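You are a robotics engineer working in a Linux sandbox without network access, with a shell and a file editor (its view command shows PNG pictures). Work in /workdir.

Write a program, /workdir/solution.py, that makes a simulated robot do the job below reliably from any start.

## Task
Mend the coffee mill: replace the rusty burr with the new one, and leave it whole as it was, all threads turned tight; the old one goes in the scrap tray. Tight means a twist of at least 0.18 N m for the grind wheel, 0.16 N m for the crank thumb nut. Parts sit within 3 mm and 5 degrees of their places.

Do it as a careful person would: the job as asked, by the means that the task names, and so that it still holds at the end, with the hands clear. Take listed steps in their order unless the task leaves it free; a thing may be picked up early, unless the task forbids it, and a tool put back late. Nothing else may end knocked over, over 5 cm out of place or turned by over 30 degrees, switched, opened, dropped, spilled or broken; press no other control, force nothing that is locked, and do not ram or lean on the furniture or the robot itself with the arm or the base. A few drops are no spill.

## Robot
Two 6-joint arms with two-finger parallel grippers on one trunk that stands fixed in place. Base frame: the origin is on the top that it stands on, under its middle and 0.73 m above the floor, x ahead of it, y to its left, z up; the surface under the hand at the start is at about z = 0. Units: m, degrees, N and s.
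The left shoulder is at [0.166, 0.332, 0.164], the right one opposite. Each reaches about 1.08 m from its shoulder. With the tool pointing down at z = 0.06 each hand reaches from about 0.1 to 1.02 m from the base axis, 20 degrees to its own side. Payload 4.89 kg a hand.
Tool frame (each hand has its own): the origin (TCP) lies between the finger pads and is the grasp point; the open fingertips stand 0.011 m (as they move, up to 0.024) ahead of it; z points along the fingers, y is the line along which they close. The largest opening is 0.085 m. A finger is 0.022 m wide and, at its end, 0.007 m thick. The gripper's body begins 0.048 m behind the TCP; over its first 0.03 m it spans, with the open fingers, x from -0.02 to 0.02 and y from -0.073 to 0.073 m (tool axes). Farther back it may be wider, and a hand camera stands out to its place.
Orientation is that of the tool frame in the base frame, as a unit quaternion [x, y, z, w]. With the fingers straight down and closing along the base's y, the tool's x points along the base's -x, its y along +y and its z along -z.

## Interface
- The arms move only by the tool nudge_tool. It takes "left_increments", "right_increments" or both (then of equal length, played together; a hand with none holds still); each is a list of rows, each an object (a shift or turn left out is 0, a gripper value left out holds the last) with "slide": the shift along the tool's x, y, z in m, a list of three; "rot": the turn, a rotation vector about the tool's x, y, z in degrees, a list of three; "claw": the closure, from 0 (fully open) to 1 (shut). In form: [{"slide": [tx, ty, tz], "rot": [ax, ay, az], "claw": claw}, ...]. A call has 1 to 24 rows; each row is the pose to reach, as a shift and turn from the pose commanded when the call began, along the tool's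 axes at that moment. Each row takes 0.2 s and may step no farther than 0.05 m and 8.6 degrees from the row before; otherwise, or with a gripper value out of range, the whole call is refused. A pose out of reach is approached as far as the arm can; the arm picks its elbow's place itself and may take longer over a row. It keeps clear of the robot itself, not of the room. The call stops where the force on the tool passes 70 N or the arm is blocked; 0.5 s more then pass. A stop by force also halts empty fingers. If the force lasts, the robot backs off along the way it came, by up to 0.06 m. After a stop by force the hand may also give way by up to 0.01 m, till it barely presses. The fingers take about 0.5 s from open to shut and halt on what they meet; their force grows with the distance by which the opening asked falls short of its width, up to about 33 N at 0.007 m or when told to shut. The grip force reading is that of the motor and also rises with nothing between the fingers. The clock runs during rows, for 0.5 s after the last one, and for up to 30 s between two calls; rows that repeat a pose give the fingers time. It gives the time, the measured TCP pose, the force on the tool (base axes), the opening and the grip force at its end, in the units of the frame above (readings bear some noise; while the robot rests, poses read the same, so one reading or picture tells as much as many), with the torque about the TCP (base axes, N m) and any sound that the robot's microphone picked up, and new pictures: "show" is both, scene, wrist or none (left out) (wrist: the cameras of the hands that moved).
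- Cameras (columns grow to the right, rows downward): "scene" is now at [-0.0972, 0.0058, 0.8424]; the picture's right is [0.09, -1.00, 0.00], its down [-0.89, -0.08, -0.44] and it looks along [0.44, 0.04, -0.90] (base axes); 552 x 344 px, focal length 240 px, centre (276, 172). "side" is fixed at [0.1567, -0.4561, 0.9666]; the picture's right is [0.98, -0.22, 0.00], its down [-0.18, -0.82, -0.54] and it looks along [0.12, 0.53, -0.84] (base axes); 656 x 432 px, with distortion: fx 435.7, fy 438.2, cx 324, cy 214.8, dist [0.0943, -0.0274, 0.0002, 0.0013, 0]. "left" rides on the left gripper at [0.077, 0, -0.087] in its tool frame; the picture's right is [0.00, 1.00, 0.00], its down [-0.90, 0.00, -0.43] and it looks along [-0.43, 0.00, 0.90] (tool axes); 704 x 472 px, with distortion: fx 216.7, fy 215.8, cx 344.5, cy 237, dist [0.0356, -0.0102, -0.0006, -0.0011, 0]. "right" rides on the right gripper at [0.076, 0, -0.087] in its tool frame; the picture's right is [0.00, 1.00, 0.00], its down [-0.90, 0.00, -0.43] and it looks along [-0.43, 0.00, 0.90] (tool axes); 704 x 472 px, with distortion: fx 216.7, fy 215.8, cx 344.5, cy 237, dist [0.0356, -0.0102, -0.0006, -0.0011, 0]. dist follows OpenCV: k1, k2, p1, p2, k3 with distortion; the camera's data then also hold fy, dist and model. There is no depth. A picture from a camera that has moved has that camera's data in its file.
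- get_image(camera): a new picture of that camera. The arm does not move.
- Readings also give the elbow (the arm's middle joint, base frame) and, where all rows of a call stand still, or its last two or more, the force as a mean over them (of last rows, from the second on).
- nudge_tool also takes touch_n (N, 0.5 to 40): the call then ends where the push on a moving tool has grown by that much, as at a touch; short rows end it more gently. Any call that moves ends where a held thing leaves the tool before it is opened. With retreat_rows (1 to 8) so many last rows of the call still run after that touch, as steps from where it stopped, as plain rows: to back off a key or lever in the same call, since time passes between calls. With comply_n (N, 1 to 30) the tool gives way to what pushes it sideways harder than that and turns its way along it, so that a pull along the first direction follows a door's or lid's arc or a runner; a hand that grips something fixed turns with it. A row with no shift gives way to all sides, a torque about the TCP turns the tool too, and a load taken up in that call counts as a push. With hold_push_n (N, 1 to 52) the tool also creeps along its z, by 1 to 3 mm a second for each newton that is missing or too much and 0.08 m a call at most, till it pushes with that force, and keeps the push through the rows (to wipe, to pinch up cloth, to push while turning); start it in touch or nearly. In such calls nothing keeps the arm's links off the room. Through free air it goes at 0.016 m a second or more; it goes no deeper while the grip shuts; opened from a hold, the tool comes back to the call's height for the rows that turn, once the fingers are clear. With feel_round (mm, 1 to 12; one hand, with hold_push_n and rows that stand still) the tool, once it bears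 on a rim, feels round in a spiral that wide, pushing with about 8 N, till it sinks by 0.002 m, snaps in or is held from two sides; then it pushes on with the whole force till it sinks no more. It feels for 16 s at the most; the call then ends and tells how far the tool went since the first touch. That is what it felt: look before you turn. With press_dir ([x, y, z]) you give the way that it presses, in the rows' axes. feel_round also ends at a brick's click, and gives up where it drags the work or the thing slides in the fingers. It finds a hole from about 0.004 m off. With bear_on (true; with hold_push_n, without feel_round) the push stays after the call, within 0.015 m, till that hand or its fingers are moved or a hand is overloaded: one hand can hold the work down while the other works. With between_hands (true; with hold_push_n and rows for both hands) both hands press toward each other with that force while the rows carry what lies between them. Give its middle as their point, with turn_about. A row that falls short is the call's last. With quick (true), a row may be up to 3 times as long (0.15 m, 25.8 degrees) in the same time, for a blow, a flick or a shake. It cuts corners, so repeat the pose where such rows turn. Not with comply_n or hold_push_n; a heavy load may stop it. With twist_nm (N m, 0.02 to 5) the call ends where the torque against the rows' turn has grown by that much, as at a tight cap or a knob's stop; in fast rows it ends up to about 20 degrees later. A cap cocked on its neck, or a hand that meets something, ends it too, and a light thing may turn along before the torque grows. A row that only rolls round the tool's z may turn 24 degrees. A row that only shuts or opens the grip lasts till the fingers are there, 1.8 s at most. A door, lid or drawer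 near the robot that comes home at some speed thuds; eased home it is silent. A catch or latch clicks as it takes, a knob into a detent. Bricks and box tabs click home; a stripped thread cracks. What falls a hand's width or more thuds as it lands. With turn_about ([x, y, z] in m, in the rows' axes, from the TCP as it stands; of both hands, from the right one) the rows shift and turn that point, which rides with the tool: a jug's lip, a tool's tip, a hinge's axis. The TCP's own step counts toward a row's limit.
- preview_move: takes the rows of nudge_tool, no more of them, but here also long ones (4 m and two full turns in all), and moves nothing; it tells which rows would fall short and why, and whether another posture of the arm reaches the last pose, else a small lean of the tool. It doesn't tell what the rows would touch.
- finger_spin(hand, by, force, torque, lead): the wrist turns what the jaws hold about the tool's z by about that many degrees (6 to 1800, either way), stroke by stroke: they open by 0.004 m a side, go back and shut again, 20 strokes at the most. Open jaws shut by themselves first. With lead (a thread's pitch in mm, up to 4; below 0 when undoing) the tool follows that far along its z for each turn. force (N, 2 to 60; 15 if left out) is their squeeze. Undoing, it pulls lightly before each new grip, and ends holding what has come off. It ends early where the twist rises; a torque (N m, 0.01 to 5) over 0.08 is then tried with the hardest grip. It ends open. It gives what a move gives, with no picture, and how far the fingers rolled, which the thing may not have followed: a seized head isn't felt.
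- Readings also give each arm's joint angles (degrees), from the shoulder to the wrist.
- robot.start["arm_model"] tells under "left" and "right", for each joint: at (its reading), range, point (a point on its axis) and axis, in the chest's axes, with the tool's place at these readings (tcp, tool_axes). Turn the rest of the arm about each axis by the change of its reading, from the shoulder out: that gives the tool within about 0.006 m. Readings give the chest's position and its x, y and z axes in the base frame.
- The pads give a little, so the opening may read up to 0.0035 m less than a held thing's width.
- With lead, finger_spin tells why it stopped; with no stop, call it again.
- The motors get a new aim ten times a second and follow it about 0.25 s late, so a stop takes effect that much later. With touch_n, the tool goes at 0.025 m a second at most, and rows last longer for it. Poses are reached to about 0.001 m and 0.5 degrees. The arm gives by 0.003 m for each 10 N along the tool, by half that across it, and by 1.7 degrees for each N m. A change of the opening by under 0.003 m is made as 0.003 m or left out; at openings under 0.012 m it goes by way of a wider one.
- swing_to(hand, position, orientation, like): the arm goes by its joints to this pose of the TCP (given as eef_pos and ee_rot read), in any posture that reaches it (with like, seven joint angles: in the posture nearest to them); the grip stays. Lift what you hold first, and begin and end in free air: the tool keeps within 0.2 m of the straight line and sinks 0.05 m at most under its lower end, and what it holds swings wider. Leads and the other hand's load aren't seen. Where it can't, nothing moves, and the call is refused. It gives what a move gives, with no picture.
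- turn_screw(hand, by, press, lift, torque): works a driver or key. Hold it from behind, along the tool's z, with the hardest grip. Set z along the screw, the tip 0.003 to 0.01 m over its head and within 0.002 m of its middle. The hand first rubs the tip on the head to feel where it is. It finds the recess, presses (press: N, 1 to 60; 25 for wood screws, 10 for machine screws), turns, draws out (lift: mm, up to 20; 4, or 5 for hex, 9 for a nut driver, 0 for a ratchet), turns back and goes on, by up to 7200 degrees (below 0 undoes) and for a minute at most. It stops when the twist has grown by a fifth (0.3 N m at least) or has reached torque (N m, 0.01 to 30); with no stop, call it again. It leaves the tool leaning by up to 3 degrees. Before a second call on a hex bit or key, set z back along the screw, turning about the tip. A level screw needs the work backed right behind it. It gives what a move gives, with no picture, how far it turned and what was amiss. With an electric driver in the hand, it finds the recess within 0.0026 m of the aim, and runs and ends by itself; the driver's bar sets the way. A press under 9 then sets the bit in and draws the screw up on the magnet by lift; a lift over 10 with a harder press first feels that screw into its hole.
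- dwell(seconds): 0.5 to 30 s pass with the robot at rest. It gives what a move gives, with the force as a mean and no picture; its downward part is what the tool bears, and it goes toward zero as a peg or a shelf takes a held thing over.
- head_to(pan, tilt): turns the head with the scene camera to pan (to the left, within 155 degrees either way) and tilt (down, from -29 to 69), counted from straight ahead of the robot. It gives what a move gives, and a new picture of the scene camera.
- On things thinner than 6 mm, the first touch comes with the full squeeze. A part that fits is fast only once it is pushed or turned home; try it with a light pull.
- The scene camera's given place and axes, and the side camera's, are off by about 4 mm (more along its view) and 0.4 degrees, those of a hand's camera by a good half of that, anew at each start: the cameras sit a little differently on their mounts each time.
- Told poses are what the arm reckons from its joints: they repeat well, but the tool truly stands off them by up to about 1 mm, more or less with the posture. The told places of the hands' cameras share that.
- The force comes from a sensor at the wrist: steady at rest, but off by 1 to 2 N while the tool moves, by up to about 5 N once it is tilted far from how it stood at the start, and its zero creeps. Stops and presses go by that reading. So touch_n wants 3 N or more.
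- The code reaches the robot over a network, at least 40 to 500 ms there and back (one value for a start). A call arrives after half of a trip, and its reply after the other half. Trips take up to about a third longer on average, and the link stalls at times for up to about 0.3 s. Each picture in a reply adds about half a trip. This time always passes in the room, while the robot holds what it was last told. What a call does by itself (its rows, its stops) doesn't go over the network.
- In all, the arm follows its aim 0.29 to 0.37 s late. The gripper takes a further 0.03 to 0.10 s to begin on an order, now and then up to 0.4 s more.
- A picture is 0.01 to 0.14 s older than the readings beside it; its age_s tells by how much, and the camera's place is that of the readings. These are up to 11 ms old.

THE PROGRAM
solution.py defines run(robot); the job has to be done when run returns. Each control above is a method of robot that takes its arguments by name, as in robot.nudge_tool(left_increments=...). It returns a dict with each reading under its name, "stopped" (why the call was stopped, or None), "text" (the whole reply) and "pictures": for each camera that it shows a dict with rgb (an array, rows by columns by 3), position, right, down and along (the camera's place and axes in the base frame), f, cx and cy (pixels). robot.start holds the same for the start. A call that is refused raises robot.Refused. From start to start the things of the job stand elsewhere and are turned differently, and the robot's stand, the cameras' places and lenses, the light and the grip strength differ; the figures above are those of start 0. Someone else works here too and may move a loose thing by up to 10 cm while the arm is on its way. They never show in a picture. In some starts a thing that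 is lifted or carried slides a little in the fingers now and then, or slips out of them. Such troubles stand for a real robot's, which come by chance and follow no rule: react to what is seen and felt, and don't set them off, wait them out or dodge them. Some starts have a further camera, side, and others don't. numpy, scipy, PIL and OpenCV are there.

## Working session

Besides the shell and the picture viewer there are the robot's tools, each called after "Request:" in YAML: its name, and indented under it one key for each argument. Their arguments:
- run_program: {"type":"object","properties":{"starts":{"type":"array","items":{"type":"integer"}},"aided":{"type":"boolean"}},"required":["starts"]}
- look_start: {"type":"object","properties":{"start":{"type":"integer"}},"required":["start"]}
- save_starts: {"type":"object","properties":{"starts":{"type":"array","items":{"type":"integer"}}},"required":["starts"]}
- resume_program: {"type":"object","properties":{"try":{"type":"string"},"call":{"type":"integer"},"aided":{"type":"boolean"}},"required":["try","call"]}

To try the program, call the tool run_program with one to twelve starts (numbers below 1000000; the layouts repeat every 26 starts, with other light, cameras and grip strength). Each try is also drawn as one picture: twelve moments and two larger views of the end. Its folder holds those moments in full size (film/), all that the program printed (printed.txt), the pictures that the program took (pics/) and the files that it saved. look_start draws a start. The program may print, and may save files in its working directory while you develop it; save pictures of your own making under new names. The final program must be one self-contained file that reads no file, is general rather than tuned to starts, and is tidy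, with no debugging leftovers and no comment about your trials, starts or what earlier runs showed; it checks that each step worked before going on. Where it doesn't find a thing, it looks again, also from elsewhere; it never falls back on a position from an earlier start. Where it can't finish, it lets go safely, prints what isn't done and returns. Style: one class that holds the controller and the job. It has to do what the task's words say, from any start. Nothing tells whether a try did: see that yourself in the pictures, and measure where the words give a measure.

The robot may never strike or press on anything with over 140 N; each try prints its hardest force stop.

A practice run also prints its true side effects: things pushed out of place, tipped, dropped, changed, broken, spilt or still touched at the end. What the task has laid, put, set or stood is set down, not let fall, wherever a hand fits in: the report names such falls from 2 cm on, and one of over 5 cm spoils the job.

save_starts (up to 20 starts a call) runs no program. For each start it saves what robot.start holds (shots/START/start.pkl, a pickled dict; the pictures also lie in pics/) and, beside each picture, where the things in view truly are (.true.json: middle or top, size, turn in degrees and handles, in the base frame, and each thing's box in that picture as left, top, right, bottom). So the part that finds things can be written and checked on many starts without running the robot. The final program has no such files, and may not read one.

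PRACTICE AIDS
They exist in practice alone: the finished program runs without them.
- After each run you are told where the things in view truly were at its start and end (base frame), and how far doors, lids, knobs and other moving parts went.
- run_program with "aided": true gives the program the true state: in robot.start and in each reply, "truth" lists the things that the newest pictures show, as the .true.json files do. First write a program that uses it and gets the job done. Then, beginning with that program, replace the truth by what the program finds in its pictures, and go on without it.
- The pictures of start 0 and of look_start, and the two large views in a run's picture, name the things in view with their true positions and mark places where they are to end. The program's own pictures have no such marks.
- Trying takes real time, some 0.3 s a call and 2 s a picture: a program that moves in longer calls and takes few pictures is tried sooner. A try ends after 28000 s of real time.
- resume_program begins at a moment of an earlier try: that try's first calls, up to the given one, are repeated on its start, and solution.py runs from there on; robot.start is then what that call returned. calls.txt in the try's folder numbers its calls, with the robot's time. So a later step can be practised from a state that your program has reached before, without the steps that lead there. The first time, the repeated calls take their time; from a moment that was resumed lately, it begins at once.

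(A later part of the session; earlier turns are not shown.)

Request:
run_program:
  starts: [4,5,6]
  aided: true

```text
start 4: the program ran to its end; ended at 85 s after 59 calls; force stops 0; side effects: none; picture: runs/005_start4/film.png
truly, at the start (base frame, m): coffee mill body middle [0.368, -0.18, 0.102], turned -93.0 degrees; new burr middle [0.259, -0.331, 0.02], turned -107.0 degrees; mill hopper middle [0.368, -0.18, 0.133], turned -93.0 degrees; lock collar middle [0.368, -0.18, 0.176], turned -93.0 degrees; mill crank middle [0.366, -0.23, 0.203], turned -93.0 degrees; grind wheel middle [0.368, -0.18, 0.168], turned -93.0 degrees; crank thumb nut middle [0.368, -0.18, 0.201], turned -93.0 degrees; rusty burr middle [0.368, -0.18, 0.119], turned -93.0 degrees; cmill scrap top [0.274, 0.375, 0.004], turned -60.0 degrees; coffee mill leaflet middle [0.62, 0.079, 0.133], turned -100.0 degrees
truly, at the end (base frame, m): coffee mill body middle [0.368, -0.18, 0.102], turned -92.0 degrees; new burr middle [0.259, -0.331, 0.02], turned -107.0 degrees; mill hopper middle [0.368, -0.18, 0.133], turned -92.0 degrees; lock collar middle [0.367, -0.179, 0.177], turned -92.0 degrees; mill crank middle [0.365, -0.23, 0.2], turned -92.0 degrees; grind wheel middle [0.368, -0.18, 0.168], turned -92.0 degrees; crank thumb nut middle [0.368, -0.18, 0.206], turned -35.0 degrees; rusty burr middle [0.367, -0.179, 0.119], turned -92.0 degrees; cmill scrap top [0.274, 0.375, 0.004], turned -60.0 degrees; coffee mill drawer middle [0.347, -0.179, 0.028], slid to 0.0 (shut 0.0, open 0.06); blue parts tray middle [0.259, -0.331, 0.006], turned -107.0 degrees; coffee mill leaflet middle [0.62, 0.079, 0.133], turned -100.0 degrees; scrap tray middle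 [0.274, 0.375, 0.015], turned -60.0 degrees
truly, parts that move: coffee mill drawer slides from 0 (shut) to 60 (open) mm: 0 at the start, 0 to 0 on the way, 0 at the end
 0.221] e[-0.3 -0.2 -0.4] lean[-0.0 0.1] F[0.1 -0.6 -0.1] M[0.08 -0.01 -0.01] w35.6 g0 j6 150
grip t59.0 r [0.3678 -0.1803 0.2212] e[-0.2 -0.3 -0.2] lean[-0.0 0.1] F[0.5 -0.9 0.3] M[0.07 0 0] w22.8 g40 j6 150
roll t62.5 r [0.3678 -0.1801 0.2222] e[-0.2 -0.1 0.0] lean[-0.0 -0.1] F[0.4 -0.3 0.3] M[0.04 -0.06 -0.04] w22.8 g40 j6 -150
   T coffee mill body [0.368, -0.18, 0.102] -92.0 0 [0.0, 0.204]
   T mill crank [0.365, -0.23, 0.2] -92.0 4 [0.173, 0.227]
   T crank thumb nut [0.368, -0.18, 0.205] 25.0 0 [0.196, 0.213]
move t63.5 r [0.3678 -0.1801 0.2222] e[-0.2 -0.1 -1.5] lean[-0.0 -0.1] F[0.2 -0.4 -2.9] M[0.08 -0.06 0] w22.8 g39 j6 -150
dwell t64.7 r [0.3678 -0.1801 0.2222] e[-0.2 -0.1 -1.5] lean[-0.0 -0.1] F[-0.1 -0.6 -3.2] M[0.1 -0.05 -0.01] w22.8 g40 j6 -150
move t65.6 r [0.3678 -0.1801 0.2222] e[-0.2 -0.1 0.0] lean[-0.0 -0.1] F[-0.6 -0.4 -0.1] M[0.04 -0.06 -0.01] w22.8 g39 j6 -150
grip t66.7 r [0.3678 -0.1801 0.2221] e[-0.2 -0.1 -0.1] lean[-0.0 -0.1] F[-0.2 -0.6 0] M[0.09 -0.05 -0.02] w36.0 g0 j6 -150
roll t70.1 r [0.3678 -0.1802 0.2217] e[-0.2 -0.2 -0.5] lean[-0.1 0.2] F[-0.1 -0.4 -0.1] M[0.06 -0.02 -0.01] w36.0 g0 j6 150
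grip t71.2 r [0.3679 -0.1801 0.2219] e[-0.1 -0.1 -0.3] lean[-0.1 -0.2] F[0.5 -0.6 0.3] M[0.09 -0.03 -0.01] w24.0 g40 j6 150
roll t74.5 r [0.3678 -0.1801 0.2227] e[-0.2 -0.1 -0.3] lean[0.1 0.1] F[-0.3 -0.4 0.1] M[0.04 -0.05 -0.04] w24.0 g39 j6 -150
   T coffee mill body [0.368, -0.18, 0.102] -92.0 0 [0.0, 0.204]
   T mill crank [0.365, -0.23, 0.2] -92.0 4 [0.173, 0.227]
   T crank thumb nut [0.368, -0.18, 0.206] -35.0 0 [0.197, 0.214]
move t75.7 r [0.3678 -0.1801 0.2227] e[-0.2 -0.1 -1.8] lean[0.1 0.1] F[0.6 -0.1 -6] M[0.06 -0.06 -0.01] w24.0 g39 j6 -150
dwell t76.8 r [0.3678 -0.1801 0.2227] e[-0.2 -0.1 -1.8] lean[0.1 0.1] F[0.2 -0.1 -6.8] M[0.05 -0.03 0] w24.0 g40 j6 -150
move t78.0 r [0.3678 -0.1801 0.2227] e[-0.2 -0.1 -0.3] lean[0.1 0.1] F[-0.8 -0.7 0] M[0.06 -0.02 -0.01] w24.0 g40 j6 -150
grip t79.5 r [0.3678 -0.1801 0.2227] e[-0.2 -0.1 -0.3] lean[0.1 0.1] F[-0.3 -0.4 -0.1] M[0.06 -0.05 -0.02] w35.6 g0 j6 -150
roll t82.9 r [0.3678 -0.1802 0.2227] e[-0.2 -0.2 -0.3] lean[-0.0 0.1] F[0 -0.2 -0.2] M[0.03 -0.01 0] w35.6 g0 j6 150
move t85.0 r [0.3676 -0.1802 0.2528] e[-0.4 -0.2 -0.2] lean[0.1 0.0] F[0.1 -0.4 -0.6] M[0.04 -0.02 -0.01] w35.6 g0 j6 150
   T coffee mill body [0.368, -0.18, 0.102] -92.0 0 [0.0, 0.204]
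   T mill crank [0.365, -0.23, 0.2] -92.0 4 [0.173, 0.227]
   T crank thumb nut [0.368, -0.18, 0.206] -35.0 0 [0.197, 0.214]

start 5: the program ran to its end; ended at 87 s after 59 calls; force stops 0; side effects: none; picture: runs/005_start5/film.png
truly, at the start (base frame, m): coffee mill body middle [0.277, -0.079, 0.102], turned -72.0 degrees; new burr middle [0.243, -0.288, 0.02], turned -68.0 degrees; mill hopper middle [0.277, -0.079, 0.133], turned -72.0 degrees; lock collar middle [0.277, -0.08, 0.176], turned -72.0 degrees; mill crank middle [0.293, -0.126, 0.203], turned -72.0 degrees; grind wheel middle [0.277, -0.079, 0.168], turned -72.0 degrees; crank thumb nut middle [0.277, -0.079, 0.201], turned -72.0 degrees; rusty burr middle [0.277, -0.079, 0.119], turned -72.0 degrees; cmill scrap top [0.24, 0.424, 0.004], turned -103.0 degrees; coffee mill leaflet middle [0.618, 0.053, 0.133], turned -87.0 degrees
truly, at the end (base frame, m): coffee mill body middle [0.278, -0.079, 0.102], turned -72.0 degrees; new burr middle [0.243, -0.288, 0.02], turned -68.0 degrees; mill hopper middle [0.278, -0.079, 0.133], turned -72.0 degrees; lock collar middle [0.277, -0.079, 0.177], turned -71.0 degrees; mill crank middle [0.293, -0.127, 0.2], turned -72.0 degrees; grind wheel middle [0.278, -0.079, 0.168], turned -71.0 degrees; crank thumb nut middle [0.278, -0.079, 0.206], turned -17.0 degrees; rusty burr middle [0.278, -0.079, 0.119], turned -72.0 degrees; cmill scrap top [0.24, 0.424, 0.004], turned -103.0 degrees; coffee mill drawer middle [0.258, -0.086, 0.028], slid to 0.0 (shut 0.0, open 0.06); blue parts tray middle [0.243, -0.288, 0.006], turned -68.0 degrees; coffee mill leaflet middle [0.618, 0.053, 0.133], turned -87.0 degrees; scrap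 tray middle [0.24, 0.424, 0.015], turned -103.0 degrees
truly, parts that move: coffee mill drawer slides from 0 (shut) to 60 (open) mm: 0 at the start, 0 to 0 on the way, 0 at the end
2 0.04 0.01] w35.7 g0 j6 -150
roll t59.5 r [0.2769 -0.079 0.2212] e[-0.1 0.0 -0.2] lean[-0.1 0.1] F[0.3 -0.2 -0.4] M[0.04 0.05 0.01] w35.7 g0 j6 150
grip t60.7 r [0.277 -0.0785 0.2222] e[0.0 0.5 0.8] lean[-0.1 0.2] F[-1.6 -0.4 0.9] M[0.13 -0.02 0.01] w22.7 g33 j6 150
roll t64.1 r [0.2768 -0.0788 0.223] e[-0.2 0.2 0.8] lean[-0.1 0.2] F[0 -0.8 2.6] M[0.06 -0.05 -0.01] w22.7 g34 j6 -150
   T coffee mill body [0.277, -0.079, 0.102] -72.0 0 [0.0, 0.204]
   T mill crank [0.293, -0.127, 0.2] -72.0 4 [0.173, 0.227]
   T crank thumb nut [0.277, -0.079, 0.205] 44.0 0 [0.196, 0.213]
move t65.3 r [0.2768 -0.0788 0.223] e[-0.2 0.2 -0.7] lean[-0.1 0.2] F[0.7 0.4 -2.7] M[0.04 -0.04 0.04] w22.7 g34 j6 -150
dwell t66.5 r [0.2769 -0.0788 0.223] e[-0.1 0.2 -0.7] lean[-0.2 0.2] F[0.2 0 -3.4] M[0.03 -0.05 0.03] w22.7 g34 j6 -150
move t67.5 r [0.2769 -0.0788 0.223] e[-0.1 0.2 0.8] lean[-0.2 0.2] F[-0.1 -0.8 -0.3] M[0.12 -0.03 0.02] w22.7 g34 j6 -150
grip t68.7 r [0.277 -0.0786 0.222] e[0.0 0.4 -0.2] lean[-0.1 -0.2] F[0.8 0.3 0.2] M[-0.04 0.11 0.01] w36.0 g0 j6 -150
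roll t72.1 r [0.277 -0.0786 0.2223] e[0.0 0.4 0.1] lean[-0.1 0.2] F[0 0 0] M[0.01 0.01 0.02] w36.0 g0 j6 150
grip t73.3 r [0.2769 -0.0788 0.2227] e[-0.1 0.2 0.5] lean[-0.2 0.3] F[-0.4 0.3 0.5] M[0.05 0.03 -0.01] w23.4 g34 j6 150
roll t76.7 r [0.2771 -0.0789 0.2232] e[0.1 0.1 0.2] lean[0.1 0.4] F[0.1 -0.4 0.4] M[0.12 -0.02 -0.01] w23.4 g34 j6 -150
   T coffee mill body [0.278, -0.079, 0.102] -72.0 0 [0.0, 0.204]
   T mill crank [0.293, -0.127, 0.2] -72.0 4 [0.173, 0.227]
   T crank thumb nut [0.278, -0.079, 0.206] -17.0 0 [0.197, 0.214]
move t78.0 r [0.2771 -0.0789 0.2232] e[0.1 0.1 -1.3] lean[0.1 0.4] F[0.3 0 -2.7] M[0.07 -0.02 0.04] w23.4 g34 j6 -150
dwell t79.2 r [0.2771 -0.0789 0.2232] e[0.1 0.1 -1.3] lean[0.1 0.4] F[0.2 -0.2 -3.2] M[0.05 0 0.04] w23.4 g34 j6 -150
move t80.2 r [0.2771 -0.0789 0.2232] e[0.1 0.1 0.2] lean[0.1 0.4] F[-0.2 -0.8 0] M[0.09 -0.01 0.04] w23.4 g34 j6 -150
grip t81.4 r [0.2771 -0.0788 0.2232] e[0.1 0.2 0.2] lean[0.2 -0.2] F[0.1 -0.1 -0.4] M[0.04 0 0.01] w35.7 g0 j6 -149
roll t84.8 r [0.2771 -0.0788 0.2228] e[0.1 0.2 -0.2] lean[-0.1 -0.1] F[0.2 -0.3 -0.1] M[0.06 0.05 0.02] w35.7 g0 j6 150
move t87.0 r [0.2769 -0.079 0.2534] e[-0.1 0.0 0.4] lean[-0.1 0.1] F[0.2 -0.5 -0.7] M[0.09 0.02 0] w35.7 g0 j6 150
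   T coffee mill body [0.278, -0.079, 0.102] -72.0 0 [0.0, 0.204]
   T mill crank [0.293, -0.127, 0.2] -72.0 4 [0.173, 0.227]
   T crank thumb nut [0.278, -0.079, 0.206] -17.0 0 [0.197, 0.214]

start 6: the program ran to its end; ended at 80 s after 59 calls; force stops 0; side effects: none; picture: runs/005_start6/film.png
truly, at the start (base frame, m): coffee mill body middle [0.329, -0.139, 0.102], turned -67.0 degrees; new burr middle [0.257, -0.342, 0.02], turned -74.0 degrees; mill hopper middle [0.329, -0.139, 0.133], turned -67.0 degrees; lock collar middle [0.329, -0.139, 0.176], turned -67.0 degrees; mill crank middle [0.349, -0.185, 0.203], turned -67.0 degrees; grind wheel middle [0.329, -0.139, 0.168], turned -67.0 degrees; crank thumb nut middle [0.329, -0.139, 0.201], turned -67.0 degrees; rusty burr middle [0.329, -0.139, 0.119], turned -67.0 degrees; cmill scrap top [0.224, 0.386, 0.004], turned -114.0 degrees; coffee mill leaflet middle [0.626, 0.046, 0.133], turned -93.0 degrees
truly, at the end (base frame, m): coffee mill body middle [0.329, -0.139, 0.102], turned -67.0 degrees; new burr middle [0.257, -0.342, 0.02], turned -74.0 degrees; mill hopper middle [0.329, -0.139, 0.133], turned -67.0 degrees; lock collar middle [0.329, -0.139, 0.177], turned -66.0 degrees; mill crank middle [0.349, -0.186, 0.2], turned -67.0 degrees; grind wheel middle [0.329, -0.139, 0.168], turned -66.0 degrees; crank thumb nut middle [0.329, -0.139, 0.206], turned -5.0 degrees; rusty burr middle [0.329, -0.139, 0.119], turned -67.0 degrees; cmill scrap top [0.224, 0.386, 0.004], turned -114.0 degrees; coffee mill drawer middle [0.31, -0.147, 0.028], slid to 0.0 (shut 0.0, open 0.06); blue parts tray middle [0.257, -0.342, 0.006], turned -74.0 degrees; coffee mill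 leaflet middle [0.626, 0.046, 0.133], turned -93.0 degrees; scrap tray middle [0.224, 0.386, 0.015], turned -114.0 degrees
truly, parts that move: coffee mill drawer slides from 0 (shut) to 60 (open) mm: 0 at the start, 0 to 0 on the way, 0 at the end
5.6 g0 j6 -150
roll t54.7 r [0.3287 -0.139 0.2215] e[-0.3 0.0 0.1] lean[-0.2 -0.1] F[-0.4 0.1 0.5] M[-0.03 -0.05 0.02] w35.6 g0 j6 150
grip t55.7 r [0.3288 -0.1389 0.2214] e[-0.2 0.1 0.0] lean[-0.2 -0.1] F[-0.7 0 1] M[0 -0.1 0.01] w24.0 g39 j6 150
roll t59.0 r [0.3287 -0.1389 0.2223] e[-0.3 0.1 0.1] lean[0.0 0.1] F[0 0.2 0.3] M[-0.02 0.04 -0.01] w24.0 g39 j6 -150
   T coffee mill body [0.329, -0.139, 0.102] -67.0 0 [0.0, 0.204]
   T mill crank [0.349, -0.186, 0.2] -67.0 4 [0.173, 0.227]
   T crank thumb nut [0.329, -0.139, 0.205] 54.0 0 [0.196, 0.213]
move t60.0 r [0.3286 -0.1389 0.2223] e[-0.4 0.1 -1.4] lean[0.0 0.1] F[0.6 0.5 -2.8] M[-0.04 0.02 0.02] w24.0 g39 j6 -150
dwell t61.0 r [0.3286 -0.1389 0.2223] e[-0.4 0.1 -1.4] lean[0.0 0.1] F[0.5 0.4 -3.2] M[-0.04 0.05 0.03] w24.0 g39 j6 -150
move t61.9 r [0.3287 -0.1389 0.2223] e[-0.3 0.1 0.1] lean[0.0 0.1] F[0 0.1 0.3] M[-0.02 0.04 0.03] w24.0 g38 j6 -150
grip t62.9 r [0.3286 -0.1389 0.2223] e[-0.4 0.1 0.1] lean[0.0 0.1] F[0.5 0.3 -0.1] M[-0.04 0.07 0.01] w35.9 g0 j6 -150
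roll t66.2 r [0.3287 -0.1391 0.2219] e[-0.3 -0.1 -0.3] lean[0.1 0.1] F[0 0 0.2] M[0.01 0.01 0.02] w35.9 g0 j6 150
grip t67.3 r [0.3287 -0.1391 0.2221] e[-0.3 -0.1 -0.1] lean[0.1 0.1] F[1 0 0.7] M[-0.01 0.07 0.02] w22.7 g39 j6 150
roll t70.5 r [0.3283 -0.1388 0.2226] e[-0.7 0.2 -0.4] lean[-0.2 -0.1] F[-0.3 0.5 0.3] M[-0.07 0.01 -0.01] w22.7 g39 j6 -150
   T coffee mill body [0.329, -0.139, 0.102] -67.0 0 [0.0, 0.204]
   T mill crank [0.349, -0.186, 0.2] -67.0 4 [0.173, 0.227]
   T crank thumb nut [0.329, -0.139, 0.206] -5.0 0 [0.197, 0.214]
move t71.5 r [0.3283 -0.1388 0.2226] e[-0.7 0.2 -1.9] lean[-0.2 -0.1] F[0.4 0.5 -2.9] M[-0.05 0.01 0] w22.7 g39 j6 -150
dwell t72.5 r [0.3283 -0.1388 0.2226] e[-0.7 0.2 -1.9] lean[-0.2 -0.1] F[0.1 0.3 -3.1] M[-0.04 0.01 0.01] w22.7 g39 j6 -150
move t73.4 r [0.3283 -0.1388 0.2226] e[-0.7 0.2 -0.4] lean[-0.2 -0.1] F[-0.3 0.3 -0.1] M[-0.07 0.02 0] w22.7 g39 j6 -150
grip t74.5 r [0.3283 -0.1388 0.2226] e[-0.7 0.2 -0.4] lean[-0.2 -0.1] F[0 0.2 0.1] M[-0.05 0.01 0.01] w35.9 g0 j6 -150
roll t77.7 r [0.3286 -0.139 0.2222] e[-0.4 0.0 -0.8] lean[-0.3 -0.0] F[-0.6 0.4 -0.2] M[-0.07 -0.08 0] w35.9 g0 j6 150
move t79.8 r [0.3285 -0.1391 0.2528] e[-0.5 -0.1 -0.2] lean[-0.2 0.0] F[0.5 0.1 -0.9] M[-0.01 0.08 -0.01] w35.9 g0 j6 150
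   T coffee mill body [0.329, -0.139, 0.102] -67.0 0 [0.0, 0.204]
   T mill crank [0.349, -0.186, 0.2] -67.0 4 [0.173, 0.227]
   T crank thumb nut [0.329, -0.139, 0.206] -5.0 0 [0.197, 0.214]
```

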